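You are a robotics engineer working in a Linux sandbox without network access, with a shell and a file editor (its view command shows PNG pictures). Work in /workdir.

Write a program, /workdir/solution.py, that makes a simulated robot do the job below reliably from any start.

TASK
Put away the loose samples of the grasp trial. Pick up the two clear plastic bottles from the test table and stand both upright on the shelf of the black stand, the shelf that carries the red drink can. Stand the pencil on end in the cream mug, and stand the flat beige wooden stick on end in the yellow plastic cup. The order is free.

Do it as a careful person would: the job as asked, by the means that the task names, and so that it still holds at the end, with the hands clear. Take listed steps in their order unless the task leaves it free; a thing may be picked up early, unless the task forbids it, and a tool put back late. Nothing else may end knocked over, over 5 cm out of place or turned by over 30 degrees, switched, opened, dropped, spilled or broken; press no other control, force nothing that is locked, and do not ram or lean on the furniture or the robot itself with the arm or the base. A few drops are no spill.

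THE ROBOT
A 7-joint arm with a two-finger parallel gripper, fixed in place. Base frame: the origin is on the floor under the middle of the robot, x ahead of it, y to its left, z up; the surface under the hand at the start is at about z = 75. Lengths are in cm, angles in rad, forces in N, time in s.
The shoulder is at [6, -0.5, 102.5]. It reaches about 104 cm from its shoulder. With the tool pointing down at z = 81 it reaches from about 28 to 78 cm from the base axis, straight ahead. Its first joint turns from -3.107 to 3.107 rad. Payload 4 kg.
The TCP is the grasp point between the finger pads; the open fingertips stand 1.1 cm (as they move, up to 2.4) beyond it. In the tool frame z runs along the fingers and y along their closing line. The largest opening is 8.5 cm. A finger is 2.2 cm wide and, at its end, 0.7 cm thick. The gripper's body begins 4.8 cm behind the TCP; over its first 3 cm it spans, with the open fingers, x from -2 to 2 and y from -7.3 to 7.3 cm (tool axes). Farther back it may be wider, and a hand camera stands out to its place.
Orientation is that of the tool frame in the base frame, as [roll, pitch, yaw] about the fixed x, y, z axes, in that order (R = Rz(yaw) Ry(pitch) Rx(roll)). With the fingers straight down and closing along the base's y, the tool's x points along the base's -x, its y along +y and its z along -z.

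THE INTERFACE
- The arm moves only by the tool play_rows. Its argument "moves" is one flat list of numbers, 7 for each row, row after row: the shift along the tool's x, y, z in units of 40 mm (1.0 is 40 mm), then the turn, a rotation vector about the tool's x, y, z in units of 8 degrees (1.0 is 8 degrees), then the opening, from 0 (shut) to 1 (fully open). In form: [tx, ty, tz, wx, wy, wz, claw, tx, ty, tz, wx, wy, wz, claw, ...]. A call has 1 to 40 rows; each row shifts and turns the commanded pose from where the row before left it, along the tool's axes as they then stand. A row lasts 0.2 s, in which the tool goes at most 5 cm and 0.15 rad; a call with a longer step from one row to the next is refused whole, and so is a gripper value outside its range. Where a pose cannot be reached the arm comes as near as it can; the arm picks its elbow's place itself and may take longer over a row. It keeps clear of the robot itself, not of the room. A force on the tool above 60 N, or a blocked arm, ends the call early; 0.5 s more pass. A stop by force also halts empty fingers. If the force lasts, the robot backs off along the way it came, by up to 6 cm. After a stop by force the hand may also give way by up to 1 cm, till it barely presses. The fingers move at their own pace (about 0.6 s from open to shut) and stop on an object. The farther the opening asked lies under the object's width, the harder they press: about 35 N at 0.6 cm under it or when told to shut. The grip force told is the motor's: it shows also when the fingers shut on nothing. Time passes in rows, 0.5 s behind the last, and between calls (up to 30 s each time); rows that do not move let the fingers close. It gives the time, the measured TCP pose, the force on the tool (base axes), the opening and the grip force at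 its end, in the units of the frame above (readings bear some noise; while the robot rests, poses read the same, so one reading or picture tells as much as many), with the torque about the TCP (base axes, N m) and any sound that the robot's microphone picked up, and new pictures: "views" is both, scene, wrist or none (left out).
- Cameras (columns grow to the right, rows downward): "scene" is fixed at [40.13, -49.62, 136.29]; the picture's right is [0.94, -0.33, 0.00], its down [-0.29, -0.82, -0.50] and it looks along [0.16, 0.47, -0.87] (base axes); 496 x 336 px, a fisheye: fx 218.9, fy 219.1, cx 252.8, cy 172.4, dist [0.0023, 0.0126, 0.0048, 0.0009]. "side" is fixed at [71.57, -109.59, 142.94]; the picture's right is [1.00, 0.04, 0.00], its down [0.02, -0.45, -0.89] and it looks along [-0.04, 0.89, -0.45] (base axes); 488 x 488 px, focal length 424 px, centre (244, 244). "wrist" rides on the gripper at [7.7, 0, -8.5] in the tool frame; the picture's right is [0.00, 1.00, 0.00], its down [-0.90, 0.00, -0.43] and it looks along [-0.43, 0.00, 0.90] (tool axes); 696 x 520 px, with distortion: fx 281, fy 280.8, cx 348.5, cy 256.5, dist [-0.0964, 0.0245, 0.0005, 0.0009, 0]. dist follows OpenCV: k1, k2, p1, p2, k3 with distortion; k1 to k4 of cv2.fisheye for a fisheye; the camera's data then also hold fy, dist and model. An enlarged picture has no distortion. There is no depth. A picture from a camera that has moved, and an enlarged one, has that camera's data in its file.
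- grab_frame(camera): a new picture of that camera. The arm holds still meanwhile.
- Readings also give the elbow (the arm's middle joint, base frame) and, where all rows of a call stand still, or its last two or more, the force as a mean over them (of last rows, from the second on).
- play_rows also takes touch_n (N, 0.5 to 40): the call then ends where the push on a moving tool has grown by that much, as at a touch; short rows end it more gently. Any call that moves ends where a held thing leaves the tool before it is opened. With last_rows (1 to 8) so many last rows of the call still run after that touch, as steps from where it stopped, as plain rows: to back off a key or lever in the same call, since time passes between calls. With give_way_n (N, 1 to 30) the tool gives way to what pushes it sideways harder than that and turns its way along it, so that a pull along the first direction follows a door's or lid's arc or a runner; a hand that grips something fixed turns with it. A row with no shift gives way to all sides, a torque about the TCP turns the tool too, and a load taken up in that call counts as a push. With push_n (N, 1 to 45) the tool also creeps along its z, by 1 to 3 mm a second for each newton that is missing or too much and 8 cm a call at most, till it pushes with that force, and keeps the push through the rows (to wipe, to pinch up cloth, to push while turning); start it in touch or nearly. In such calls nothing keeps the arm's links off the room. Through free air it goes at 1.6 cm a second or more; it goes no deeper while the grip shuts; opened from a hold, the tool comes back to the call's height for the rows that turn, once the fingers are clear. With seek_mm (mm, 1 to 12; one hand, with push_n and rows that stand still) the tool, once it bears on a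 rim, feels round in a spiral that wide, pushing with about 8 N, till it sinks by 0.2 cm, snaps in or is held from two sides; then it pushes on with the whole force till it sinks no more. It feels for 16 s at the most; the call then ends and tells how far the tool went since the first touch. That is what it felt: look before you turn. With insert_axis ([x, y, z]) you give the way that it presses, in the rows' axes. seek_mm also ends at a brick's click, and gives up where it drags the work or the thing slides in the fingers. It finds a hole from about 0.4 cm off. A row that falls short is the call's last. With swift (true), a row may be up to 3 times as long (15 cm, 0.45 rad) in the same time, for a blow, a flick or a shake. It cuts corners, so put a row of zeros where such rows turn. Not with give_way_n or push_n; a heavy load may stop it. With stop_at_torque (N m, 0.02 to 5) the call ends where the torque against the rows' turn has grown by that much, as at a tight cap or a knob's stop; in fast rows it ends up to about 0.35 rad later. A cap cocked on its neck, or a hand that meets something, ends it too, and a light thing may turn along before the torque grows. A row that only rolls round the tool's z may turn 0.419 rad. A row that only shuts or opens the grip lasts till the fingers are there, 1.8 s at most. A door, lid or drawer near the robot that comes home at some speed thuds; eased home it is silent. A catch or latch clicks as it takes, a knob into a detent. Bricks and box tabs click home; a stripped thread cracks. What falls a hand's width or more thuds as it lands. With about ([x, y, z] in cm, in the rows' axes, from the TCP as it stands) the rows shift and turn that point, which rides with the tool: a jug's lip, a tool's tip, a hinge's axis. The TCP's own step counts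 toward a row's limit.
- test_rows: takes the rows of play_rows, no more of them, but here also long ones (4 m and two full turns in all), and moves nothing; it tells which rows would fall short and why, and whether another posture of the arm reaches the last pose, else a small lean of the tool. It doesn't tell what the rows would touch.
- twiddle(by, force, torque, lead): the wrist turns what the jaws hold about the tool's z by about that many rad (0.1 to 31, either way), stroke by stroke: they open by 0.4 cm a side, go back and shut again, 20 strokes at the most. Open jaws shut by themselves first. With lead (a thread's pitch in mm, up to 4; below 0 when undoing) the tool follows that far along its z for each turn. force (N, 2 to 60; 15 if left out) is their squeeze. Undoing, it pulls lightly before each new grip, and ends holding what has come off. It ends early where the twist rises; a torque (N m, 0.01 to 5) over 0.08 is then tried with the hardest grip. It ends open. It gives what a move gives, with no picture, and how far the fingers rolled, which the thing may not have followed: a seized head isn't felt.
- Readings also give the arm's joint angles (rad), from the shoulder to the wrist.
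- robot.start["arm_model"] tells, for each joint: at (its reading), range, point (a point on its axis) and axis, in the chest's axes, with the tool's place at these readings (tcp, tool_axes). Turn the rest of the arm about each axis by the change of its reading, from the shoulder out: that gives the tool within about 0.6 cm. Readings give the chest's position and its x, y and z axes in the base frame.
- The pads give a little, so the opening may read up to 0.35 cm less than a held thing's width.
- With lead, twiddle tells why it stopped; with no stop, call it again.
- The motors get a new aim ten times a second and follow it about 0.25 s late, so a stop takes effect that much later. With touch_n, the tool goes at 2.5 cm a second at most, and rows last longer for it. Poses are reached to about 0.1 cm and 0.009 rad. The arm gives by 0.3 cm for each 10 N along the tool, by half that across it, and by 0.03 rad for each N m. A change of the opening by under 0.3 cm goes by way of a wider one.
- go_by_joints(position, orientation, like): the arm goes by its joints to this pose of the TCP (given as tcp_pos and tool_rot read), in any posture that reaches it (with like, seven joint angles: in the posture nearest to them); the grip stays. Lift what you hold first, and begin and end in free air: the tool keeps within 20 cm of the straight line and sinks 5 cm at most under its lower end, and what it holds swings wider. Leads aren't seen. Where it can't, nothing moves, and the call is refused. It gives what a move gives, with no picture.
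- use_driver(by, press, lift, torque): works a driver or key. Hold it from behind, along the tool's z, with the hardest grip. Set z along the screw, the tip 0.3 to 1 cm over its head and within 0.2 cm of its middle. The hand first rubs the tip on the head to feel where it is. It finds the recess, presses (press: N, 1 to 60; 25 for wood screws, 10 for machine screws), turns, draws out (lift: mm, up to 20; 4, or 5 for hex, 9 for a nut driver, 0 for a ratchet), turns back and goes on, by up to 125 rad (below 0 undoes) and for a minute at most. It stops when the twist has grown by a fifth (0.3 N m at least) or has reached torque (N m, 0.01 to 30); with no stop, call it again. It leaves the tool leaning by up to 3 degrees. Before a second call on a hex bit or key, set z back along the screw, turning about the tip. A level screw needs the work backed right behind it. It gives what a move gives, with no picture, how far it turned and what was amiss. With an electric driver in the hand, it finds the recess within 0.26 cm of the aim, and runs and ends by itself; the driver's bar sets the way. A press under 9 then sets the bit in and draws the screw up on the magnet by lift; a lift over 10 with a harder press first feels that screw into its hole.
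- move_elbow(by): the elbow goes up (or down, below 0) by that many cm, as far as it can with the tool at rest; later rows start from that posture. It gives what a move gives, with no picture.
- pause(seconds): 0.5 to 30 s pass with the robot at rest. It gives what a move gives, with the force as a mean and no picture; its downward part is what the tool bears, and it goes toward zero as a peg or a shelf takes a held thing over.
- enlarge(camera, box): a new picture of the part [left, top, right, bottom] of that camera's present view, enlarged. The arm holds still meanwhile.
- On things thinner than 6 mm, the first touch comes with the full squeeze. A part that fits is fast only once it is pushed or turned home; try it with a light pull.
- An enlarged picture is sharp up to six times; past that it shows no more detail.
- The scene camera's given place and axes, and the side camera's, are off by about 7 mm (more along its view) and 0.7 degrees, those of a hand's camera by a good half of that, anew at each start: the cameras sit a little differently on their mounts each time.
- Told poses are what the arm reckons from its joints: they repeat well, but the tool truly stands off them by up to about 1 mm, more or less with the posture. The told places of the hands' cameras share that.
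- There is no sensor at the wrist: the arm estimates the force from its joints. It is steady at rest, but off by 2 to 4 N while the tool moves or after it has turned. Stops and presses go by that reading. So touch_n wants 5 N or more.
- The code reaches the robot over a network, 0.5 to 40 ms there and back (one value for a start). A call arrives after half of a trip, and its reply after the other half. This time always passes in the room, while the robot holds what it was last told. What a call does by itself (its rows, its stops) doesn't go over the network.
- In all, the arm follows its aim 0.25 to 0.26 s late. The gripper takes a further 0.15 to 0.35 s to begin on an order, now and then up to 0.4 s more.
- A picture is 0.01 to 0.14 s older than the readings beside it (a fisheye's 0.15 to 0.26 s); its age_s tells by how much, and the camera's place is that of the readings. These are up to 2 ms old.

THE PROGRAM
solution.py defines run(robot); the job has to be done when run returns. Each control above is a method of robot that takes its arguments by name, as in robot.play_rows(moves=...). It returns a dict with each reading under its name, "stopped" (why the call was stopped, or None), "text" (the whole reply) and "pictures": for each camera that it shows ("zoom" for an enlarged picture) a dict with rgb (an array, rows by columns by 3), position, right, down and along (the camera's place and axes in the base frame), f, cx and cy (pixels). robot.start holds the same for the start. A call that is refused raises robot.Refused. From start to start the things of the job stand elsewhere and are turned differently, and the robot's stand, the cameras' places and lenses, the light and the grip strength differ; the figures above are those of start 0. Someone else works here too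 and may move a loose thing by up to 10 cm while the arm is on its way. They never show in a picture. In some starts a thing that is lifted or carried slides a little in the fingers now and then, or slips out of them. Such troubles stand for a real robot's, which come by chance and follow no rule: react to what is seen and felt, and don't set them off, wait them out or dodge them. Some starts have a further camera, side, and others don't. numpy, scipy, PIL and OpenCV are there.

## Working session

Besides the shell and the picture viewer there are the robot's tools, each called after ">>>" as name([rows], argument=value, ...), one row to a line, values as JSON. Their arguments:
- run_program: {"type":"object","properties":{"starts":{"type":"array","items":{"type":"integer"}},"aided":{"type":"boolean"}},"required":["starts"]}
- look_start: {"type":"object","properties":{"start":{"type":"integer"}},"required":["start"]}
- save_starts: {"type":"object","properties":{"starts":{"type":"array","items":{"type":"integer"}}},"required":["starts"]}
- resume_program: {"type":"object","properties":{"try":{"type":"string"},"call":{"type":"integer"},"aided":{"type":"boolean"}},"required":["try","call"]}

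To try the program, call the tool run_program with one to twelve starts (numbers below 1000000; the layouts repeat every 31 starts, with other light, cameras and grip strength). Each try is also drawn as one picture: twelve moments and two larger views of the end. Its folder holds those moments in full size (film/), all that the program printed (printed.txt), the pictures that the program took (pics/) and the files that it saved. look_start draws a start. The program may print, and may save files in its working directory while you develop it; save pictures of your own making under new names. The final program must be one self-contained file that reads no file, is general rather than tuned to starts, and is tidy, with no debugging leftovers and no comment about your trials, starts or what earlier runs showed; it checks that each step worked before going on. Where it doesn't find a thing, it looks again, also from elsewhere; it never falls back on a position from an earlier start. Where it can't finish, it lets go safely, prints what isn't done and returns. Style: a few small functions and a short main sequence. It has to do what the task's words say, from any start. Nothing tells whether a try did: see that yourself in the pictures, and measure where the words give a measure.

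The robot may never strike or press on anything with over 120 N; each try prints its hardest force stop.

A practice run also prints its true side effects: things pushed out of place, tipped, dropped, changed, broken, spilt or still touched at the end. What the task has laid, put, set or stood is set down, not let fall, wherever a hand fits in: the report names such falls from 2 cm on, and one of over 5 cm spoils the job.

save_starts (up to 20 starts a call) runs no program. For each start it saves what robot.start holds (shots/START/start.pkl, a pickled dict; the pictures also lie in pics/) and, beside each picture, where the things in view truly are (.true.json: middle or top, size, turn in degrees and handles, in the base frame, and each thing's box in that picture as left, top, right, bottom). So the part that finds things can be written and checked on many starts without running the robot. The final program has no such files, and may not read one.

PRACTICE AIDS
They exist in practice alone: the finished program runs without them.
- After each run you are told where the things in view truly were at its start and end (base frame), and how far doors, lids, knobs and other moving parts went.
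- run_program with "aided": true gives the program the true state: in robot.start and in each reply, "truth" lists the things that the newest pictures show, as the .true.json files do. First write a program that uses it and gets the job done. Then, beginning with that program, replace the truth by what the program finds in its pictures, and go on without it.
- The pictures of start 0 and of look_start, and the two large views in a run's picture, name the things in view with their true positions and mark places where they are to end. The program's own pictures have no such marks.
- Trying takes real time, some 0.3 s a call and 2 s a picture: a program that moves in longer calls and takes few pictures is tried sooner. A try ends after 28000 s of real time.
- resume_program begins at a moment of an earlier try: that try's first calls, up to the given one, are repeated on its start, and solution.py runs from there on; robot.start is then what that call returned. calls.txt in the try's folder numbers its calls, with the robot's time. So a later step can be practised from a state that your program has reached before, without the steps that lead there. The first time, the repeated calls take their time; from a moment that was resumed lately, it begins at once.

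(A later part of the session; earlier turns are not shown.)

>>> run_program(starts=[6,12,19,20,21,22,23,24,25,26], aided=true)

```text
start 6: the program ran to its end; ended at 364 s after 185 calls; force stops 0; side effects: none; picture: runs/015_start6/film.png
truly, at the start (base frame, cm): water bottle middle [69.4, -34.9, 78.1], turned -121.0 degrees; black stand shelf top [96.7, 14.8, 100.6], turned -90.0 degrees; water bottle middle [83.1, -19.7, 78.1], turned -21.0 degrees; pencil middle [29.4, 0.7, 75.5], turned 7.0 degrees; mug middle [38.1, 10.2, 79.7], turned -91.0 degrees; black stand middle [96.7, 12.5, 95.7], turned -90.0 degrees; wooden spacer middle [31.8, -10.5, 75.9], turned -150.0 degrees; plastic cup middle [59.2, 10.2, 80.0], turned 43.0 degrees
truly, at the end (base frame, cm): water bottle middle [95.3, 4.7, 110.7], turned 145.0 degrees; black stand shelf top [96.7, 14.8, 100.6], turned -90.0 degrees; water bottle middle [81.3, 4.4, 110.7], turned 90.0 degrees; pencil middle [39.6, 18.4, 83.2], turned -67.0 degrees; mug middle [38.5, 19.0, 79.7], turned -92.0 degrees; black stand middle [96.7, 12.5, 95.7], turned -90.0 degrees; wooden spacer middle [59.3, 10.1, 82.7], turned 152.0 degrees; plastic cup middle [59.2, 10.2, 80.0], turned 42.0 degrees
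All samples are put away.

start 12: the program ran to its end; ended at 526 s after 274 calls; force stops 0; side effects: none; picture: runs/015_start12/film.png
truly, at the start (base frame, cm): water bottle middle [69.4, -39.9, 78.1], turned -121.0 degrees; black stand shelf top [96.7, 9.8, 100.6], turned -90.0 degrees; water bottle middle [83.1, -24.7, 78.1], turned -21.0 degrees; pencil middle [30.4, -7.4, 75.5], turned 104.0 degrees; mug middle [41.2, 25.2, 79.7], turned -119.0 degrees; black stand middle [96.7, 7.5, 95.7], turned -90.0 degrees; wooden spacer middle [40.8, -29.6, 75.9], turned -128.0 degrees; plastic cup middle [62.6, 5.5, 80.0], turned -159.0 degrees
truly, at the end (base frame, cm): water bottle middle [94.9, -0.6, 110.7], turned 145.0 degrees; black stand shelf top [96.7, 9.8, 100.6], turned -90.0 degrees; water bottle middle [81.6, 0.4, 110.7], turned 85.0 degrees; pencil middle [41.3, 27.9, 82.2], turned -63.0 degrees; mug middle [41.2, 25.2, 79.7], turned -119.0 degrees; black stand middle [96.7, 7.5, 95.7], turned -90.0 degrees; wooden spacer middle [62.4, 5.2, 82.7], turned -135.0 degrees; plastic cup middle [62.6, 5.5, 80.0], turned -159.0 degrees; bottle cap middle [81.6, 0.4, 120.6], turned 85.0 degrees
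truly, parts that move: turntable run button slides from 0 (shut) to 2 (open) mm: -0 at the start, -0 to -0 on the way, -0 at the end; rail carriage slides from 0 (shut) to 90 (open) mm: 0 at the start, 0 to 0 on the way, 0 at the end
Setback with the stick: the arm stopped on its way: the held thing left the tool; the commanded pose is now the measured one.
Setback with the stick: it slipped out of the fingers.
Setback with the stick: it slipped out of the fingers.
All samples are put away.

start 19: the program ran to its end; ended at 351 s after 181 calls; force stops 0; side effects: none; picture: runs/015_start19/film.png
truly, at the start (base frame, cm): water bottle middle [74.4, -39.9, 78.1], turned -121.0 degrees; black stand shelf top [101.7, 9.8, 100.6], turned -90.0 degrees; water bottle middle [88.1, -24.7, 78.1], turned -21.0 degrees; pencil middle [31.1, 9.7, 75.5], turned 114.0 degrees; mug middle [32.5, 33.8, 79.7], turned 168.0 degrees; black stand middle [101.7, 7.5, 95.7], turned -90.0 degrees; wooden spacer middle [39.6, -19.8, 75.9], turned 80.0 degrees; plastic cup middle [56.6, 5.5, 80.0], turned -135.0 degrees
truly, at the end (base frame, cm): water bottle middle [100.2, 0.3, 110.7], turned 116.0 degrees; black stand shelf top [101.7, 9.8, 100.6], turned -90.0 degrees; water bottle middle [86.5, -0.1, 110.7], turned 65.0 degrees; pencil middle [33.8, 34.8, 82.2], turned -61.0 degrees; mug middle [32.5, 33.8, 79.7], turned 168.0 degrees; black stand middle [101.7, 7.5, 95.7], turned -90.0 degrees; wooden spacer middle [57.0, 6.0, 82.7], turned -162.0 degrees; plastic cup middle [56.6, 5.5, 80.0], turned -135.0 degrees
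All samples are put away.

start 20: the program ran to its end; ended at 427 s after 212 calls; force stops 0; side effects: none; picture: runs/015_start20/film.png
truly, at the start (base frame, cm): water bottle middle [69.4, -34.9, 78.1], turned -121.0 degrees; black stand shelf top [96.7, 14.8, 100.6], turned -90.0 degrees; water bottle middle [83.1, -19.7, 78.1], turned -21.0 degrees; pencil middle [30.7, 1.3, 75.5], turned -168.0 degrees; mug middle [43.6, 42.2, 79.7], turned -178.0 degrees; black stand middle [96.7, 12.5, 95.7], turned -90.0 degrees; wooden spacer middle [40.2, -19.0, 75.9], turned 123.0 degrees; plastic cup middle [62.6, 9.0, 80.0], turned -179.0 degrees
truly, at the end (base frame, cm): water bottle middle [94.9, 5.1, 110.7], turned 145.0 degrees; black stand shelf top [96.7, 14.8, 100.6], turned -90.0 degrees; water bottle middle [80.7, 4.9, 110.7], turned 90.0 degrees; pencil middle [45.2, 43.6, 82.2], turned -89.0 degrees; mug middle [43.6, 42.2, 79.7], turned -178.0 degrees; black stand middle [96.7, 12.5, 95.7], turned -90.0 degrees; wooden spacer middle [62.4, 9.2, 82.7], turned 144.0 degrees; plastic cup middle [62.6, 9.0, 80.0], turned -179.0 degrees
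truly, parts that move: turntable run button slides from 0 (shut) to 2 (open) mm: -0 at the start, -0 to -0 on the way, -0 at the end
Setback with the pencil: it slipped out of the fingers.
All samples are put away.

start 21: the program ran to its end; ended at 474 s after 235 calls; force stops 0; side effects: none; picture: runs/015_start21/film.png
truly, at the start (base frame, cm): water bottle middle [69.4, -34.9, 78.1], turned -121.0 degrees; black stand shelf top [96.8, 14.8, 100.6], turned -90.0 degrees; water bottle middle [83.1, -19.7, 78.1], turned -21.0 degrees; pencil middle [28.1, 15.2, 75.5], turned -76.0 degrees; mug middle [42.9, 18.2, 79.7], turned -102.0 degrees; black stand middle [96.7, 12.5, 95.7], turned -90.0 degrees; wooden spacer middle [31.0, -13.4, 75.9], turned -87.0 degrees; plastic cup middle [55.0, 7.9, 80.0], turned -26.0 degrees
truly, at the end (base frame, cm): water bottle middle [95.3, 4.7, 110.7], turned 146.0 degrees; black stand shelf top [96.8, 14.8, 100.6], turned -90.0 degrees; water bottle middle [81.1, 4.6, 110.7], turned 90.0 degrees; pencil middle [42.7, 21.3, 82.2], turned -80.0 degrees; mug middle [42.9, 18.2, 79.7], turned -102.0 degrees; black stand middle [96.7, 12.5, 95.7], turned -90.0 degrees; wooden spacer middle [54.9, 7.8, 82.7], turned -128.0 degrees; plastic cup middle [55.0, 7.9, 80.0], turned -26.0 degrees
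truly, parts that move: remote power button slides from 0 (shut) to 1 (open) mm: -0 at the start, -0 to -0 on the way, -0 at the end; rail carriage slides from 0 (shut) to 90 (open) mm: 0 at the start, 0 to 0 on the way, 0 at the end
Setback with the stick: the fingers did not shut on it.
Setback with the stick: it slipped out of the fingers.
All samples are put away.

start 22: the program ran to its end; ended at 367 s after 181 calls; force stops 0; side effects: none; picture: runs/015_start22/film.png
truly, at the start (base frame, cm): water bottle middle [69.4, -34.9, 78.1], turned -121.0 degrees; black stand shelf top [96.7, 14.8, 100.6], turned -90.0 degrees; water bottle middle [83.1, -19.7, 78.1], turned -21.0 degrees; pencil middle [31.0, -16.5, 75.5], turned 161.0 degrees; mug middle [39.2, 17.7, 79.7], turned 172.0 degrees; black stand middle [96.7, 12.5, 95.7], turned -90.0 degrees; wooden spacer middle [39.5, -8.6, 75.9], turned -6.0 degrees; plastic cup middle [58.6, 9.8, 80.0], turned -101.0 degrees
truly, at the end (base frame, cm): water bottle middle [95.2, 4.2, 110.7], turned 145.0 degrees; black stand shelf top [96.7, 14.8, 100.6], turned -90.0 degrees; water bottle middle [80.7, 4.6, 110.7], turned 90.0 degrees; pencil middle [40.0, 18.6, 82.2], turned -66.0 degrees; mug middle [39.2, 17.7, 79.7], turned 172.0 degrees; black stand middle [96.7, 12.5, 95.7], turned -90.0 degrees; wooden spacer middle [58.5, 9.7, 82.7], turned -132.0 degrees; plastic cup middle [58.6, 9.8, 80.0], turned -101.0 degrees
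All samples are put away.

start 23: the program ran to its end; ended at 473 s after 232 calls; force stops 0; side effects: none; picture: runs/015_start23/film.png
truly, at the start (base frame, cm): water bottle middle [69.4, -54.9, 78.1], turned -121.0 degrees; black stand shelf top [96.7, -5.2, 100.6], turned -90.0 degrees; water bottle middle [83.1, -39.7, 78.1], turned -21.0 degrees; pencil middle [21.5, -16.0, 75.5], turned -100.0 degrees; mug middle [50.3, 18.2, 79.7], turned 42.0 degrees; black stand middle [96.7, -7.5, 95.7], turned -90.0 degrees; wooden spacer middle [32.2, -26.8, 75.9], turned 16.0 degrees; plastic cup middle [61.0, -12.5, 80.0], turned -87.0 degrees
truly, at the end (base frame, cm): water bottle middle [97.0, -14.9, 110.7], turned 115.0 degrees; black stand shelf top [96.7, -5.2, 100.6], turned -90.0 degrees; water bottle middle [81.1, -15.2, 110.7], turned 60.0 degrees; pencil middle [51.2, 12.8, 83.2], turned -37.0 degrees; mug middle [50.4, 15.4, 79.7], turned 41.0 degrees; black stand middle [96.7, -7.5, 95.7], turned -90.0 degrees; wooden spacer middle [61.1, -12.3, 82.7], turned 64.0 degrees; plastic cup middle [61.0, -12.5, 80.0], turned -87.0 degrees; bottle cap middle [81.1, -15.2, 120.6], turned 60.0 degrees
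truly, parts that move: turntable run button slides from 0 (shut) to 2 (open) mm: -0 at the start, -0 to -0 on the way, -0 at the end
Setback with the pencil: something is in the way.
All samples are put away.

start 24: the program ran to its end; ended at 360 s after 184 calls; force stops 0; side effects: none; picture: runs/015_start24/film.png
truly, at the start (base frame, cm): water bottle middle [69.4, -34.9, 78.1], turned -121.0 degrees; black stand shelf top [96.7, 14.8, 100.6], turned -90.0 degrees; water bottle middle [83.1, -19.7, 78.1], turned -21.0 degrees; pencil middle [32.8, 9.2, 75.5], turned 10.0 degrees; mug middle [41.6, 36.2, 79.7], turned 89.0 degrees; black stand middle [96.7, 12.5, 95.7], turned -90.0 degrees; wooden spacer middle [30.0, -18.3, 75.9], turned 130.0 degrees; plastic cup middle [50.0, 10.6, 80.0], turned 163.0 degrees
truly, at the end (base frame, cm): water bottle middle [94.7, 4.5, 110.7], turned 145.0 degrees; black stand shelf top [96.7, 14.8, 100.6], turned -90.0 degrees; water bottle middle [80.2, 4.8, 110.7], turned 91.0 degrees; pencil middle [42.9, 33.9, 82.3], turned -19.0 degrees; mug middle [41.6, 36.2, 79.7], turned 89.0 degrees; black stand middle [96.7, 12.5, 95.7], turned -90.0 degrees; wooden spacer middle [49.6, 10.6, 82.7], turned 8.0 degrees; plastic cup middle [50.0, 10.6, 80.0], turned 163.0 degrees
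truly, parts that move: turntable run button slides from 0 (shut) to 2 (open) mm: -0 at the start, -0 to -0 on the way, -0 at the end
All samples are put away.

start 25: the program ran to its end; ended at 424 s after 216 calls; force stops 0; side effects: none; picture: runs/015_start25/film.png
truly, at the start (base frame, cm): water bottle middle [69.4, -54.9, 78.1], turned -121.0 degrees; black stand shelf top [96.7, -5.2, 100.6], turned -90.0 degrees; water bottle middle [83.1, -39.7, 78.1], turned -21.0 degrees; pencil middle [28.0, -25.8, 75.5], turned 116.0 degrees; mug middle [47.7, -0.6, 79.7], turned -80.0 degrees; black stand middle [96.7, -7.5, 95.7], turned -90.0 degrees; wooden spacer middle [30.5, -61.9, 75.9], turned -114.0 degrees; plastic cup middle [59.7, -11.5, 80.0], turned -78.0 degrees
truly, at the end (base frame, cm): water bottle middle [96.9, -15.2, 110.7], turned 115.0 degrees; black stand shelf top [96.7, -5.2, 100.6], turned -90.0 degrees; water bottle middle [81.7, -14.4, 110.7], turned 60.0 degrees; pencil middle [47.9, -0.1, 82.2], turned 108.0 degrees; mug middle [47.7, -0.6, 79.7], turned -80.0 degrees; black stand middle [96.7, -7.5, 95.7], turned -90.0 degrees; wooden spacer middle [60.1, -11.1, 82.7], turned -149.0 degrees; plastic cup middle [59.7, -11.5, 80.0], turned -78.0 degrees; bottle cap middle [81.7, -14.4, 120.6], turned 60.0 degrees
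truly, parts that move: remote power button slides from 0 (shut) to 1 (open) mm: -0 at the start, -0 to -0 on the way, -0 at the end; remote dimmer button slides from 0 (shut) to 1 (open) mm: -0 at the start, -0 to -0 on the way, -0 at the end; rail carriage slides from 0 (shut) to 90 (open) mm: 0 at the start, 0 to 0 on the way, 0 at the end
Setback with the stick: it slipped out of the fingers.
All samples are put away.

start 26: the program ran to its end; ended at 364 s after 184 calls; force stops 0; side effects: none; picture: runs/015_start26/film.png
truly, at the start (base frame, cm): water bottle middle [69.4, -39.9, 78.1], turned -121.0 degrees; black stand shelf top [96.8, 9.8, 100.6], turned -90.0 degrees; water bottle middle [83.1, -24.7, 78.1], turned -21.0 degrees; pencil middle [45.5, 2.4, 75.5], turned 168.0 degrees; mug middle [37.8, 20.4, 79.7], turned 144.0 degrees; black stand middle [96.7, 7.5, 95.7], turned -90.0 degrees; wooden spacer middle [27.9, -34.1, 75.9], turned 53.0 degrees; plastic cup middle [61.4, 2.5, 80.0], turned 90.0 degrees
truly, at the end (base frame, cm): water bottle middle [95.4, -0.3, 110.7], turned 145.0 degrees; black stand shelf top [96.8, 9.8, 100.6], turned -90.0 degrees; water bottle middle [81.2, -0.5, 110.7], turned 85.0 degrees; pencil middle [39.1, 20.8, 82.3], turned 98.0 degrees; mug middle [37.8, 20.4, 79.7], turned 144.0 degrees; black stand middle [96.7, 7.5, 95.7], turned -90.0 degrees; wooden spacer middle [61.4, 2.4, 82.7], turned 99.0 degrees; plastic cup middle [61.4, 2.5, 80.0], turned 90.0 degrees; bottle cap middle [81.2, -0.5, 120.6], turned 85.0 degrees
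truly, parts that move: remote power button slides from 0 (shut) to 1 (open) mm: -0 at the start, -0 to -0 on the way, -0 at the end
All samples are put away.
```

```bash
cd /workdir && ls runs | tail -30 && wc -l parts/*.py && cat build.sh && cat parts/c_task.py
```

```text
009_start7
010_start0
010_start2
012_start0
012_start28
013_start11
013_start12
013_start13
013_start14
013_start15
013_start17
013_start18
013_start19
013_start28
013_start6
013_start8
013_start9
014_start12
014_start14
014_start19
015_start12
015_start19
015_start20
015_start21
015_start22
015_start23
015_start24
015_start25
015_start26
015_start6
  359 parts/a_motion.py
  147 parts/aided.py
  147 parts/aided_old.py
  273 parts/b_sight.py
  299 parts/c_task.py
   77 parts/dev.py
   22 parts/x_grasp.py
 1324 total
#!/bin/sh
cd /workdir
cat parts/a_motion.py parts/b_sight.py parts/c_task.py > core.py
cp core.py solution.py
[ "$1" = dev ] && sed -e '/#TRUTHLIB/r truthlib.py' parts/dev.py >> solution.py
python3 -c "import core"


# ---------------------------------------------------------------- the scene

def lookout(bearing, reach, height, lean=0, roll=0):
    """A pose of the hand over the table, leaning outwards, with the camera on the far side."""
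    return (turn("z", bearing) @ shift(reach, 0, TABLE + height) @ turn("y", -lean)
            @ pose(z=-UP) @ turn("z", roll))


def prism_of(match):
    thing, centre, axis = match.thing, match.frame[:3, 3], match.frame[:3, 2]
    if axis[2] > 0.5:
        return Prism(centre, centre[2] + thing.length / 2, thing.width / 2)
    return Prism(centre, centre[2] + thing.height / 2, thing.width / 2,
                 np.arctan2(axis[1], axis[0]), ((thing.length - thing.width) / 2, 0))


class Scene:
    """Where things are, as last seen."""

    LOOKOUTS = [lookout(35, 46, 47, 4), lookout(-5, 44, 47, 4), lookout(-50, 48, 47, 4),
                lookout(-30, 68, 45, 28), pose((52, -32, 127), (0.7, 0.35, -0.55), UP)]
    OTHER_LOOKOUTS = [pose((59, -35, 124), (0.65, 0.5, -0.45), UP), lookout(-35, 58, 38, -5, 155),
                      lookout(-25, 52, 35, 0, 90), lookout(20, 44, 40, 0, 90)]
    # The stand and what is built up round it: x range, y range and height in the stand's frame.
    FIXTURES = {"end wall": ((0, 1.3), (0, 30), WALL.height),
                "shelf": ((0, 53), (0, 30), SHELF - TABLE),
                "base plate": ((0, 53), (-5, 0), 2),
                "far wall and computer": ((51.5, 70), (-60, 30), 50),
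                "overhanging desk": ((7, 70), (-120, -54), 50),
                "rail and power supply": ((-18, 70), (-120, -56), 13),
                "toys": ((-24, 70), (48, 120), 9),
                "signal box": ((-24, -20), (-30, -19), 2.5),
                "power box": ((-24, -20), (-54, -43), 2.5)}

    def __init__(self, arm):
        self.arm, self.stand = arm, None
        self.landmarks, self.loose, self.shelved, self.filled = {}, [], [], []
        self.attempted, self.approaches = [], []
        pictures = self.tour(self.LOOKOUTS + self.OTHER_LOOKOUTS)
        self.white = table_colour(pictures)
        self.mount = mount_error([View(picture, self.white) for picture in pictures])
        self.interpret(pictures)

    def picture(self):
        return self.arm.robot.grab_frame(camera="wrist")["pictures"]["wrist"]

    def look(self):
        return View(self.picture(), self.white, self.mount)

    def tour(self, lookouts):
        pictures = []
        for place in lookouts:
            if self.arm.reaches([place], self.obstacles()):
                self.arm.begin([[place]], self.obstacles())
                pictures.append(self.picture())
        return pictures

    def survey(self):
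        """Look round, and from further places too if anything is not accounted for."""
        pictures = self.tour(self.LOOKOUTS)
        if not self.interpret(pictures):
            self.interpret(pictures + self.tour(self.OTHER_LOOKOUTS))

    def interpret(self, pictures):
        """Take the state of things from these pictures; tells whether all were found."""
        views = [View(picture, self.white, self.mount) for picture in pictures]
        if self.stand is None:
            self.stand = find_stand(views)
        for thing, level in (MUG, TABLE), (CUP, TABLE), (CAN, SHELF):
            for match in locate(views, thing, (level, True))[:1]:
                self.landmarks[thing.name] = by_handle(views, match) if thing is MUG else match
        self.loose, self.shelved = [], []
        for match in locate(views, BOTTLE, *itertools.product((TABLE, SHELF), (False, True)))[:2]:
            on_shelf = match.frame[2, 3] > SHELF + BOTTLE.height
            (self.shelved if on_shelf else self.loose).append(cap_first(views, match))
        self.loose.sort(key=lambda match: np.hypot(*match.frame[:2, 3]))
        for sample in PENCIL, STICK:
            if not self.is_put_away(sample, views):
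                self.loose += locate(views, sample, (TABLE, False))[:1]
        return (self.stand is not None and len(self.landmarks) == 3
                and len(self.loose + self.shelved + self.filled) == 4)

    def is_put_away(self, sample, views):
        """Whether the sample stands in its vessel, as seen before or in these views."""
        name = VESSELS[sample.name].name
        if name in self.landmarks and name not in self.filled:
            if stands_in(views, sample, self.landmarks[name]):
                self.filled.append(name)
        return name in self.filled

    def relocate(self, vessel, view):
        """Bring a vessel's place up to date from a near view."""
        frame = self.landmarks[vessel.name].frame
        seen = max([fit([view], vessel, frame), *view.find(vessel, TABLE, True)],
                   key=lambda match: match.score)
        if seen.score < SURE:
            raise Setback(f"the {vessel.name} is not where it was seen")
        self.landmarks[vessel.name] = seen._replace(frame=pose(seen.frame[:3, 3], UP, frame[:3, 0]))

    def obstacles(self):
        prisms = [prism_of(match) for match in [*self.landmarks.values(), *self.loose, *self.shelved]]
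        for name in self.filled:
            prisms.append(Prism(self.landmarks[name].frame[:3, 3], TABLE + 16.5, 6))
        if MUG.name in self.landmarks:
            prisms.append(block(self.landmarks[MUG.name].frame, (0, 7.8), (-1.2, 1.2), 8.7))
        if self.stand is None:
            return prisms + [block(np.eye(4), (66, 130), (-22, 40), WALL.height),
                             Prism((0, 0), TABLE + 22, 300)]
        return prisms + [block(self.stand, *extent) for extent in self.FIXTURES.values()]

    def goals(self, sample):
        """The poses in which a sample may be set down, and a penalty for each."""
        if sample.name in VESSELS:
            vessel = self.landmarks.get(VESSELS[sample.name].name)
            if vessel is None:
                raise Setback(f"the {VESSELS[sample.name].name} is not to be seen")
            spot = shift(*vessel.frame[:2, 3], TABLE + VESSEL_FLOOR + sample.length / 2)
            return [spot @ turn("z", heading) for heading in range(0, 360, 15)], 0.0
        goals, penalties, obstacles = [], [], self.obstacles()
        for along, inward in itertools.product(np.arange(7, 33, 2), (5, 7, 11)):
            spot = apply(self.stand, (along, inward, SHELF - TABLE + sample.length / 2))
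            gap = min(distance(prism, spot) for prism in obstacles) - sample.width / 2
            for heading in range(0, 91, 10) if gap > 1.5 else ():
                goals.append(shift(*spot) @ turn("z", heading))
                penalties.append(6 / min(gap, 6) + 0.3 * abs(along - (12 if self.shelved else 25)))
        return goals, np.array(penalties)

    def next_sample(self):
        """The loose sample least often attempted where it lies; None when none is worth a try."""
        counts = [sum(apart(match.frame, frame) < 2 for frame in self.attempted) for match in self.loose]
        if self.stand is None or min(counts, default=5) >= 5:
            return None
        match = self.loose.pop(np.argmin(counts))
        self.attempted.append(match.frame)
        return match

    def undone(self):
        return ["a bottle does not stand on the shelf"] * (2 - len(self.shelved)) + [
            f"the {name} does not stand in the {vessel.name}"
            for name, vessel in VESSELS.items() if vessel.name not in self.filled]


# ---------------------------------------------------------------- the job

def hold_for(sample, lean, higher=0.0):
    """The tool's pose in a sample's frame: near its top and leaning that way, camera footwards."""
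    back = 0.9
    if sample.name in VESSELS:  # as deep in the fingers as the table allows
        room = sample.height / 2 - 1.1 * np.sin(np.radians(lean))
        back = fingertip(sample.width) - room / np.cos(np.radians(lean))
    return shift(z=GRIPS[sample.name] + higher) @ turn("y", 90 + lean) @ shift(z=-back)


def placing_stroke(sample, goal, hold):
    """Tool poses: to look from, over the goal, at the goal and drawn back."""
    there = [goal @ hold, goal @ hold @ shift(z=-4), goal @ hold @ shift(z=-8)]
    if sample.name in VESSELS:
        return [goal @ shift(-9, 7, 14) @ hold_for(sample, 45), goal @ shift(z=12) @ hold, *there]
    return [goal @ shift(-7, 0, 8) @ hold, goal @ shift(z=3.5) @ hold, *there]


def ways_to_grasp(match):
    """Holds on a sample and changes of its frame that serve as well, each with a penalty."""
    if match.thing.name in VESSELS:
        holds = [(hold_for(match.thing, lean, higher), abs(lean - 21) / 10 + 4 * higher)
                 for lean in (8, 15, 25, 35, 45) for higher in (0, 1.4)]
        spins = [(turn("x", end) @ shift(y=aside), 5 * abs(aside))
                 for end in (0, 180) for aside in (0, -0.4, 0.4)]
    else:
        holds = [(hold_for(BOTTLE, lean), abs(lean - 10) / 15) for lean in (-4, 3, 10, 18, 26, 34, 42)]
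        rolls = range(0, 360, 15) if match.frame[2, 2] > 0.5 else range(-40, 41, 5)
        spins = [(turn("z", roll), 0) for roll in rolls]
    return holds, spins


def hover_over(scene, match):
    """Go near a sample, in line for a grasp that also serves to put it away."""
    arm, sample, obstacles = scene.arm, match.thing, scene.obstacles()
    holds, spins = ways_to_grasp(match)
    goals, goal_costs = scene.goals(sample)
    options, strokes, costs = [], [], []
    for hold, hold_cost in holds:
        placing = arm.rate([placing_stroke(sample, goal, hold) for goal in goals], obstacles)[0]
        for spin, spin_cost in spins:
            grasp = match.frame @ spin @ hold
            hover = grasp @ shift(z=-HOVER)
            options.append((spin, hold))
            strokes.append([hover, grasp @ shift(z=-4), grasp, shift(z=3) @ grasp])
            costs.append(min(placing + goal_costs) + hold_cost + spin_cost + 8 * grasp[2, 1] ** 2
                         + 4 * sum(apart(hover, earlier) < 3 for earlier in scene.approaches))
    best = arm.begin(strokes, obstacles, np.array(costs), avoid=[prism_of(match)])
    scene.approaches.append(arm.tool)
    return options[best]


def check_hold(scene):
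    """Take note if the held sample has slid in the fingers; returns the view that shows it."""
    arm, view = scene.arm, scene.look()
    expected, foot = arm.sample_frame(), shift(z=-arm.sample.length / 2)
    frame = (by_foot if arm.sample is PENCIL else by_sides)(view, arm.sample, expected)
    if not arm.holds() or fit([view], arm.sample, frame, (0, 0.2, 0.5, 0, 0, 0), frame).score < LIKELY:
        raise Setback("it does not sit well in the fingers")
    if apart(frame @ foot, expected @ foot) > 1:
        arm.hold = np.linalg.inv(frame) @ arm.tool
    return view


def pick_up(scene, match):
    arm = scene.arm
    width = CAP_WIDTH if match.thing is BOTTLE else match.thing.width
    arm.grip(width + 1.7)
    spin, hold = hover_over(scene, match)
    view = scene.look()
    match = fit([view], match.thing, match.frame, (1.2, 1.2, 0, 0, 0, 5 * (match.frame[2, 2] < 0.5)))
    if match.score < SURE:
        raise Setback("it is not where it was seen")
    if match.thing is BOTTLE:
        match = by_cap(view, match)
    grasp = match.frame @ spin @ hold
    arm.go(grasp @ shift(z=-7))
    arm.feel(grasp, early=min(match.thing.height / 2, 0.7), beyond=0.2)
    arm.grip(0)
    if abs(arm.width - width) > 0.55:
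        raise Setback("the fingers did not shut on it")
    near = fit([scene.look()], match.thing, match.frame)
    if near.score < LIKELY or apart(near.frame, match.frame) > 1.5:
        raise Setback("it has moved")
    arm.sample, arm.hold, arm.origin = match.thing, hold, arm.tool
    arm.go(shift(z=3) @ grasp)
    arm.go(shift(z=2) @ grasp @ shift(z=-HOVER))
    check_hold(scene)


def carry(scene):
    """Bring the held sample near its goal, and return the goal as it is seen from there."""
    arm, sample = scene.arm, scene.arm.sample
    for _ in range(3):
        goals, penalties = scene.goals(sample)
        strokes = [placing_stroke(sample, goal, arm.hold) for goal in goals]
        best = arm.begin(strokes, scene.obstacles(), penalties)
        view = check_hold(scene)
        if sample.name in VESSELS:
            scene.relocate(VESSELS[sample.name], view)
        goal = scene.goals(sample)[0][best]
        stroke = placing_stroke(sample, goal, arm.hold)
        if apart(goal, goals[best]) < 2 and arm.reaches(stroke, scene.obstacles()):
            return goal
    raise Setback("things keep shifting")


def set_down(scene, goal):
    arm, sample = scene.arm, scene.arm.sample
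    arm.go(placing_stroke(sample, goal, arm.hold)[1])
    check_hold(scene)
    arm.go(placing_stroke(sample, goal, arm.hold)[1])
    arm.feel(goal @ arm.hold, early=1.8, beyond=1.2)
    if sample.name in VESSELS:
        vessel = scene.landmarks[VESSELS[sample.name].name]
        seen = fit([scene.look()], vessel.thing, vessel.frame)
        if seen.score < LIKELY or apart(seen.frame, vessel.frame) > 2:
            raise Setback(f"it is not inside the {vessel.thing.name}")
    if sample is PENCIL:  # lean it towards the rim, so that it does not fall against it
        foot = goal @ shift(z=-sample.length / 2)
        arm.go(foot @ turn("y", 13) @ np.linalg.inv(foot) @ arm.tool)
    scene.loose.append(Match(1.0, sample, arm.sample_frame()))
    arm.let_go()
    if sample.name in VESSELS and not scene.is_put_away(sample, [scene.look()]):
        raise Setback("it is not seen standing where it was put")


def recover(scene):
    """Free the hand, laying back what it has lifted."""
    arm = scene.arm
    if arm.sample and arm.holds():
        try:
            arm.line(shift(z=np.clip(TABLE + 25 - arm.tool[2, 3], 3, 12)) @ arm.tool)
            arm.begin([[arm.origin @ shift(z=-HOVER), arm.origin]], scene.obstacles())
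            arm.go(shift(z=3) @ arm.origin)
            arm.feel(arm.origin, early=2.5)
        except Setback:
            if arm.holds():
                arm.line(shift(z=TABLE - arm.tool[2, 3]) @ arm.tool, touch_n=6)
    if arm.opening < FULL_OPENING:
        arm.let_go()


def run(robot):
    scene = Scene(Arm(robot))
    for match in itertools.islice(iter(scene.next_sample, None), 30):
        try:
            pick_up(scene, match)
            set_down(scene, carry(scene))
        except Setback as setback:
            print(f"Setback with the {match.thing.name}: {setback}.")
            recover(scene)
        scene.survey()
    print("Not done: " + "; ".join(scene.undone()) if scene.undone() else "All samples are put away.")
```

```bash
cd /workdir && cat parts/a_motion.py
```

```text
"""Put away the grasp samples: bottles onto the shelf, pencil into the mug, stick into the cup.

Lengths are in cm and poses are 4x4 matrices in the base frame. A sample's own frame has its
origin in its middle and its z along its length, towards the end that is to be on top.
"""
import itertools
from collections import namedtuple

import cv2
import numpy as np
from scipy import ndimage, optimize
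from scipy.sparse.csgraph import shortest_path
from scipy.spatial.transform import Rotation

UP = np.array([0.0, 0.0, 1.0])
TABLE = 75.0
SHELF = TABLE + 25.6
CAP_WIDTH = 3.1


def lathe(*profile):
    """Points on a solid of revolution, from (z, radius) pairs."""
    angles = np.radians(range(0, 360, 10))
    return np.array([(r * np.cos(a), r * np.sin(a), z) for z, r in profile for a in angles])


def box(*size):
    return np.array(list(itertools.product((-0.5, 0.5), repeat=3))) * size


# A thing is known in pictures by the outline of its coloured part (shape), which stands out
# from the surroundings by a step in one of the tints of View.
Thing = namedtuple("Thing", "name length width height shape tint step")
BOTTLE = Thing("bottle", 20.3, 6.4, 6.2, lathe((-0.3, 3.15), (3.8, 3.15)), "cyan", 0.13)
PENCIL = Thing("pencil", 15.7, 0.9, 0.9, lathe((-7.6, 0.45), (7.6, 0.45)), "yellow", 0.22)
STICK = Thing("stick", 14.6, 2.2, 1.8, box(1.8, 2.2, 14.6), "beige", 0.08)
MUG = Thing("mug", 9.5, 7.8, 7.8, lathe((-4.7, 3.6), (4.75, 3.85)), "beige", 0.08)
CUP = Thing("cup", 10.0, 7.3, 7.3, lathe((-5, 2.7), (5, 3.65)), "yellow", 0.45)
CAN = Thing("can", 12.2, 6.6, 6.6, lathe((-4.3, 3.2), (5.6, 3.2)), "red", 0.3)
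WALL = Thing("end wall", 30.0, 41.3, 41.3, box(41.3, 0, 30), "black", 0.6)
WALL_EDGE = Thing("top edge of the end wall", 30.0, 1.3, 0.0, box(0, 1.3, 30), "white", 0.8)
VESSELS, VESSEL_FLOOR = {PENCIL.name: MUG, STICK.name: CUP}, 0.55
# Where along its length each sample is gripped: a bottle by the cap, since its thin body would not
# bear the squeeze, and the others high enough for the fingers to stay over the vessel's rim.
GRIPS = {BOTTLE.name: 9.5, PENCIL.name: 3.8, STICK.name: 4.85}

HOVER = 11.0
UPPER_ARM, FOREARM, HAND, FULL_OPENING = 42.07, 31.44, 30.95, 8.5

# An obstacle: a rectangle with a rounded margin, solid from the floor up to its top.
Prism = namedtuple("Prism", "centre top radius heading half", defaults=(0.0, 0.0, (0.0, 0.0)))


class Setback(Exception):
    """A step did not work out, so that the state of things has to be looked at anew."""


# ---------------------------------------------------------------- geometry

def unit(v):
    return v / np.linalg.norm(v, axis=-1, keepdims=True)


def pose(position=(0, 0, 0), z=UP, x=(1, 0, 0)):
    """The pose with this z axis, and its x axis as near as can be to the one given."""
    z = unit(np.asarray(z, float))
    y = unit(np.cross(z, x))
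    return np.vstack([np.column_stack([np.cross(y, z), y, z, position]), [0, 0, 0, 1]])


def turn(axis, degrees):
    result = np.eye(4)
    result[:3, :3] = Rotation.from_euler(axis, degrees, degrees=True).as_matrix()
    return result


def shift(x=0.0, y=0.0, z=0.0):
    result = np.eye(4)
    result[:3, 3] = x, y, z
    return result


def nudge(twists):
    """The poses for rows of a shift and a rotation vector in degrees."""
    result = np.tile(np.eye(4), (*np.shape(twists)[:-1], 1, 1))
    result[..., :3, :3] = Rotation.from_rotvec(twists[..., 3:], degrees=True).as_matrix()
    result[..., :3, 3] = twists[..., :3]
    return result


def apply(frame, points):
    return np.asarray(points) @ frame[:3, :3].T + frame[:3, 3]


def apart(a, b):
    return np.linalg.norm(a[:3, 3] - b[:3, 3])


def distance(prism, points):
    """How far the points are outside the prism (below zero inside it)."""
    offset = points[..., 0] - prism.centre[0] + 1j * (points[..., 1] - prism.centre[1])
    offset = offset * np.exp(-1j * prism.heading)
    beyond = abs(offset.real) - prism.half[0], abs(offset.imag) - prism.half[1]

    def combined(a, b):
        return np.hypot(a.clip(0), b.clip(0)) + np.maximum(a, b).clip(None, 0)
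    return combined(combined(*beyond) - prism.radius, points[..., 2] - prism.top)


def block(frame, xs, ys, height):
    """The obstacle that stands on the table over these ranges of a level frame."""
    return Prism(apply(frame, (np.mean(xs), np.mean(ys), 0)), TABLE + height, 0,
                 np.arctan2(frame[1, 0], frame[0, 0]), (np.ptp(xs) / 2, np.ptp(ys) / 2))


def fingertip(opening):
    """How far the fingertips stand beyond the TCP."""
    return np.interp(opening, [0, 3, 5, 6.4, FULL_OPENING], [2.4, 2.35, 2.1, 1.8, 1.1])


def hand_balls(opening, sample=None, hold=None):
    """Balls (x, y, z, radius in the tool frame) that cover the hand and what it holds."""
    half, tip = opening / 2, fingertip(opening)
    balls = [(8.1, 0, -9.8, 2), (-4.1, 0, -10.1, 2.3)] + [(0, 0, -z, 4) for z in range(9, 30, 4)]
    for side in (-1, 1):
        balls += [(x, side * (half + 0.35), tip - z, 0.7) for x in (-0.6, 0.6) for z in (0.5, 1.7)]
        balls += [(0, side * (half + 0.5), tip - 3.2, 1.3), (0, side * (half + 1.6), tip - 5, 1.8),
                  (0, side * (4.2 + half / 5), -7.5, 2.2), (5.7, side * 2.7, -15, 2.5)]
    if sample:
        reach = (sample.length - sample.width / 2) / 2
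        balls += [(*apply(np.linalg.inv(hold), UP * z), sample.width / 2)
                  for z in np.linspace(-reach, reach, 7)]
    return np.array(balls)


# ---------------------------------------------------------------- planning

class Planner:
    """Chooses postures and paths of the arm that keep clear of obstacles."""

    SWIVELS = np.radians(np.arange(-75, 76, 15))

    def __init__(self, start):
        joints = np.array(start["arm_model"]["point"]) + start["chest position"]
        self.shoulder = np.append(joints[0, :2], joints[1, 2])
        self.low, self.high = np.array(start["arm_model"]["range"]).T
        self.mast = Prism(self.shoulder + (-11, 18, 0), 165, 7)
        self.random = np.random.default_rng(0)

    def forward(self, q):
        """Elbow, wrist, TCP and tool axes for each row of joint angles."""
        upper = Rotation.from_euler("ZYZ", q[:, :3] * (1, 1, -1))
        fore = upper * Rotation.from_euler("Y", q[:, 3:4])
        axes = (fore * Rotation.from_euler("ZYZ", q[:, 4:] * (-1, 1, -1) + UP * np.pi)).as_matrix()
        elbow = self.shoulder + upper.apply(UP) * UPPER_ARM
        wrist = elbow + fore.apply(UP) * FOREARM
        return elbow, wrist, wrist + axes[:, :, 2] * HAND, axes

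    def postures(self, poses):
        """Joint angles for each pose, by elbow swivel and wrist flip; nan when out of reach."""
        poses = poses[:, None]
        wrist = poses[..., :3, 3] - poses[..., :3, 2] * HAND - self.shoulder
        span = np.linalg.norm(wrist, axis=-1, keepdims=True)
        along = (span ** 2 + UPPER_ARM ** 2 - FOREARM ** 2) / (2 * span)
        left = unit(np.cross(UP, wrist))
        out = (np.cos(self.SWIVELS)[:, None] * np.cross(wrist / span, left)
               + np.sin(self.SWIVELS)[:, None] * left)
        elbow = wrist / span * along + out * np.sqrt((UPPER_ARM ** 2 - along ** 2).clip(0))
        hinge = np.cross(out, wrist / span)
        upper, fore = (np.stack([np.cross(hinge, z), hinge, z], -1)
                       for z in (unit(elbow), unit(wrist - elbow)))

        def angles(m):
            return np.stack([np.arctan2(m[..., 1, 2], m[..., 0, 2]),
                             np.arccos(m[..., 2, 2].clip(-1, 1)),
                             np.arctan2(m[..., 2, 1], -m[..., 2, 0])], -1)
        bend = np.arccos((upper[..., 2] * fore[..., 2]).sum(-1, keepdims=True).clip(-1, 1))
        hand = angles(fore.swapaxes(-1, -2) @ poses[..., :3, :3]) * (-1, 1, -1) + UP * np.pi
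        q = np.concatenate([angles(upper) * (1, 1, -1), bend, hand], -1)
        q = np.concatenate([q, q * (1, 1, 1, 1, 1, -1, 1) + (0, 0, 0, 0, np.pi, 0, np.pi)], 1)
        return np.where(span < UPPER_ARM + FOREARM, (q + np.pi) % (2 * np.pi) - np.pi, np.nan)

    def clearance(self, q, balls, obstacles):
        """For each posture, the gap to each obstacle, to the robot itself and to the table."""
        elbow, wrist, tcp, axes = self.forward(q)
        steps = np.linspace(0, 1, 7)[:, None]
        forearm = elbow[:, None] + steps * (wrist - elbow)[:, None]
        upper_arm = self.shoulder + (1.4 * steps - 0.4) * (elbow - self.shoulder)[:, None]
        points = np.concatenate([tcp[:, None] + balls[:, :3] @ axes.swapaxes(1, 2), forearm], 1)
        radii = np.append(balls[:, 3], np.linspace(7, 6, 7))
        gaps = [(distance(prism, points) - radii).min(1) for prism in [self.mast, *obstacles]]
        gaps.append(np.linalg.norm(upper_arm - tcp[:, None], axis=2).min(1) - 18)
        gaps.append((distance(Prism(self.shoulder, self.shoulder[2] + 8, 6), points) - radii).min(1))
        bulky = np.append(balls[:, 2] < -7, np.ones(7, bool))
        gaps.append((points[:, bulky, 2] - radii[bulky]).min(1) - TABLE - 2)
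        return np.transpose(gaps)

    def rate(self, strokes, balls, obstacles, near):
        """The cost of each stroke (a row of poses), and the best posture to begin it in."""
        strokes = np.array(strokes)
        q = self.postures(strokes.reshape(-1, 4, 4)).reshape(*strokes.shape[:2], -1, 7)
        q = q.swapaxes(1, 2)
        slack = np.minimum(q - self.low, self.high - q).min((2, 3))
        usable = (slack > 0.08) & (abs(np.diff(q, axis=2)).max((2, 3), initial=0) < 1)
        cost = np.full(usable.shape, np.inf)
        if usable.any():
            gap = self.clearance(q[usable].reshape(-1, 7), balls, obstacles)
            gap = gap.reshape(usable.sum(), strokes.shape[1], -1).min(1)
            cost[usable] = np.where(gap > 0.4, 6 / gap.clip(0.4, 6) - 1, np.inf).sum(1)
            cost[usable] += 0.3 / slack[usable].clip(0, 0.5)
            cost[usable] += 0.15 * np.linalg.norm(q[usable][:, 0] - near, axis=1)
            cost[usable] += np.interp(q[usable][..., 5].min(1), [-0.5, 0, 0.5], [2, 4, 0])
            cost += 0.5 * np.tile(self.SWIVELS, 2) ** 2
        return cost.min(1), q[np.arange(len(q)), cost.argmin(1), 0]

    def path(self, start, goal, balls, obstacles):
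        """Postures from start to goal with free straight legs between them (a lazy roadmap)."""
        ends = np.array([start, goal])
        obstacles = [*obstacles, Prism((0, 0), TABLE + 4, 300)]
        end_gaps = self.clearance(ends, balls, obstacles) - 0.3
        end_tcps = self.forward(ends)[2]

        chord = np.linspace(*end_tcps, 20)

        def free(q):
            away = abs(q[:, None] - ends).max(2)
            wanted = (end_gaps + 5 * away[..., None]).min(1).clip(None, 4)
            tcp = self.forward(q)[2]
            on_course = np.linalg.norm(tcp[:, None] - chord, axis=2).min(1) < leeway
            over_table = tcp[:, 0] > min(end_tcps[:, 0].min() - 2, 28)
            return (self.clearance(q, balls, obstacles) > wanted).all(1) & on_course & over_table

        for spread, leeway in ((0.2, 14), (0.3, 20), (0.4, 30), (0.6, 100)):
            nodes = start + self.random.random((1500, 1)) * (goal - start)
            nodes += self.random.normal(0, spread, nodes.shape)
            nodes = nodes.clip(self.low + 0.15, self.high - 0.15)
            nodes = np.vstack([ends, nodes[free(nodes)][:200]])
            marks = np.hstack([nodes, self.forward(nodes)[2] / 12])
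            lengths = np.linalg.norm(marks[:, None] - marks, axis=2) ** 1.1 + 0.1
            for _ in range(500):
                towards = shortest_path(lengths, indices=1, return_predecessors=True)[1]
                if towards[0] < 0:
                    break
                route = [0]
                while route[-1] != 1:
                    a, b = route[-1], towards[route[-1]]
                    if not free(np.linspace(nodes[a], nodes[b], 50)).all():
                        lengths[a, b] = lengths[b, a] = 0
                        break
                    route.append(b)
                else:
                    return nodes[route]
        raise Setback("no free path for the arm")


# ---------------------------------------------------------------- moving

class Arm:
    """The robot's controls, in terms of poses."""

    def __init__(self, robot):
        self.robot, self.planner = robot, Planner(robot.start)
        self.opening = FULL_OPENING
        self.sample = None  # what it has lifted
        self.hold = None  # the tool's pose in that sample's frame
        self.origin = None  # the tool's pose when it gripped that sample
        self.read(robot.start)

    def read(self, reply):
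        self.tool = shift(*reply["tcp_pos"])
        self.tool[:3, :3] = Rotation.from_euler("xyz", reply["tool_rot"]).as_matrix()
        self.joints = np.array(reply["joint angles"])
        self.width = reply["gripper_width"]
        return reply["stopped"]

    def grip(self, opening):
        self.opening = opening
        self.read(self.robot.play_rows(moves=[0] * 6 + [opening / FULL_OPENING]))

    def holds(self):
        return self.opening == 0 and self.width > 0.4

    def sample_frame(self):
        return self.tool @ np.linalg.inv(self.hold)

    def line(self, goal, speed=8.0, **options):
        """Go straight towards a pose at about that speed (cm/s); tells whether it got there."""
        way = goal[:3, 3] - self.tool[:3, 3]
        spin = Rotation.from_matrix(self.tool[:3, :3].T @ goal[:3, :3]).as_rotvec(degrees=True)
        count = min(40, 1 + int(max(np.linalg.norm(way) * 5 / speed, np.linalg.norm(spin) / 3)))
        turned = Rotation.from_rotvec(np.outer(range(count), spin / count), degrees=True)
        rows = [[*(way @ axes / count / 4), *(spin / count / 8), self.opening / FULL_OPENING]
                for axes in self.tool[:3, :3] @ turned.as_matrix()]
        held = self.holds()
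        stopped = self.read(self.robot.play_rows(moves=np.ravel(rows).tolist(), **options))
        if held and not self.holds():
            raise Setback("it slipped out of the fingers")
        return not stopped and apart(self.tool, goal) < 0.8

    def go(self, goal):
        if not self.line(goal):
            raise Setback("the hand did not get where it was sent")

    def feel(self, goal, early, beyond=0.0):
        """Go to a pose or beyond it, till a touch; one may come at most that early."""
        way = unit(goal[:3, 3] - self.tool[:3, 3])
        for _ in range(2):
            if (apart(self.tool, goal) < early + 1
                    or self.line(shift(*-way * (early + 0.5)) @ goal, 2.5, touch_n=7)):
                self.line(shift(*way * beyond) @ goal, 1.0, touch_n=5.5)
            if (goal[:3, 3] - self.tool[:3, 3]) @ way < early:
                return
            self.go(shift(*-way) @ self.tool)
        raise Setback("something is in the way")

    def swing(self, goal):
        """Go by the joints, in pieces short enough for the tool to keep near its straight line."""
        _, _, tcp, axes = self.planner.forward(np.linspace(self.joints, goal, 11))
        bulge = np.linalg.norm(tcp - np.linspace(tcp[0], tcp[-1], 11), axis=1).max()
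        if bulge < 12 and tcp[:, 2].min() > min(tcp[0, 2], tcp[-1, 2]) - 3:
            try:
                stopped = self.read(self.robot.go_by_joints(
                    position=tcp[-1].tolist(), like=goal.tolist(),
                    orientation=Rotation.from_matrix(axes[-1]).as_euler("xyz").tolist()))
            except self.robot.Refused as refusal:
                if abs(goal - self.joints).max() < 0.1:
                    raise Setback(f"a move was refused: {refusal}")
            else:
                if stopped:
                    raise Setback(f"the arm stopped on its way: {stopped}")
                return
        self.swing((self.joints + goal) / 2)
        self.swing(goal)

    def rate(self, strokes, obstacles):
        balls = hand_balls(self.opening or self.width + 2)
        return self.planner.rate(strokes, balls, obstacles, self.joints)

    def reaches(self, stroke, obstacles):
        return np.isfinite(self.rate([stroke], obstacles)[0][0])

    def begin(self, strokes, obstacles, penalties=0.0, avoid=()):
        """Travel to the first pose of the best of these strokes, and return its index."""
        costs, postures = self.rate(strokes, obstacles)
        best = np.argmin(costs + penalties)
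        if not np.isfinite((costs + penalties)[best]):
            raise Setback("no clear posture of the arm reaches there")
        balls = hand_balls(self.width, self.sample, self.hold)
        for goal in self.planner.path(self.joints, postures[best], balls, [*obstacles, *avoid])[1:]:
            self.swing(goal)
        return best

    def let_go(self):
        """Open the fingers, draw back along them and open fully."""
        self.sample = None
        if self.opening == 0:
            self.grip(min(max(self.width, 2) + 2, FULL_OPENING))
        self.line(self.tool @ shift(z=-8))
        self.grip(FULL_OPENING)
```

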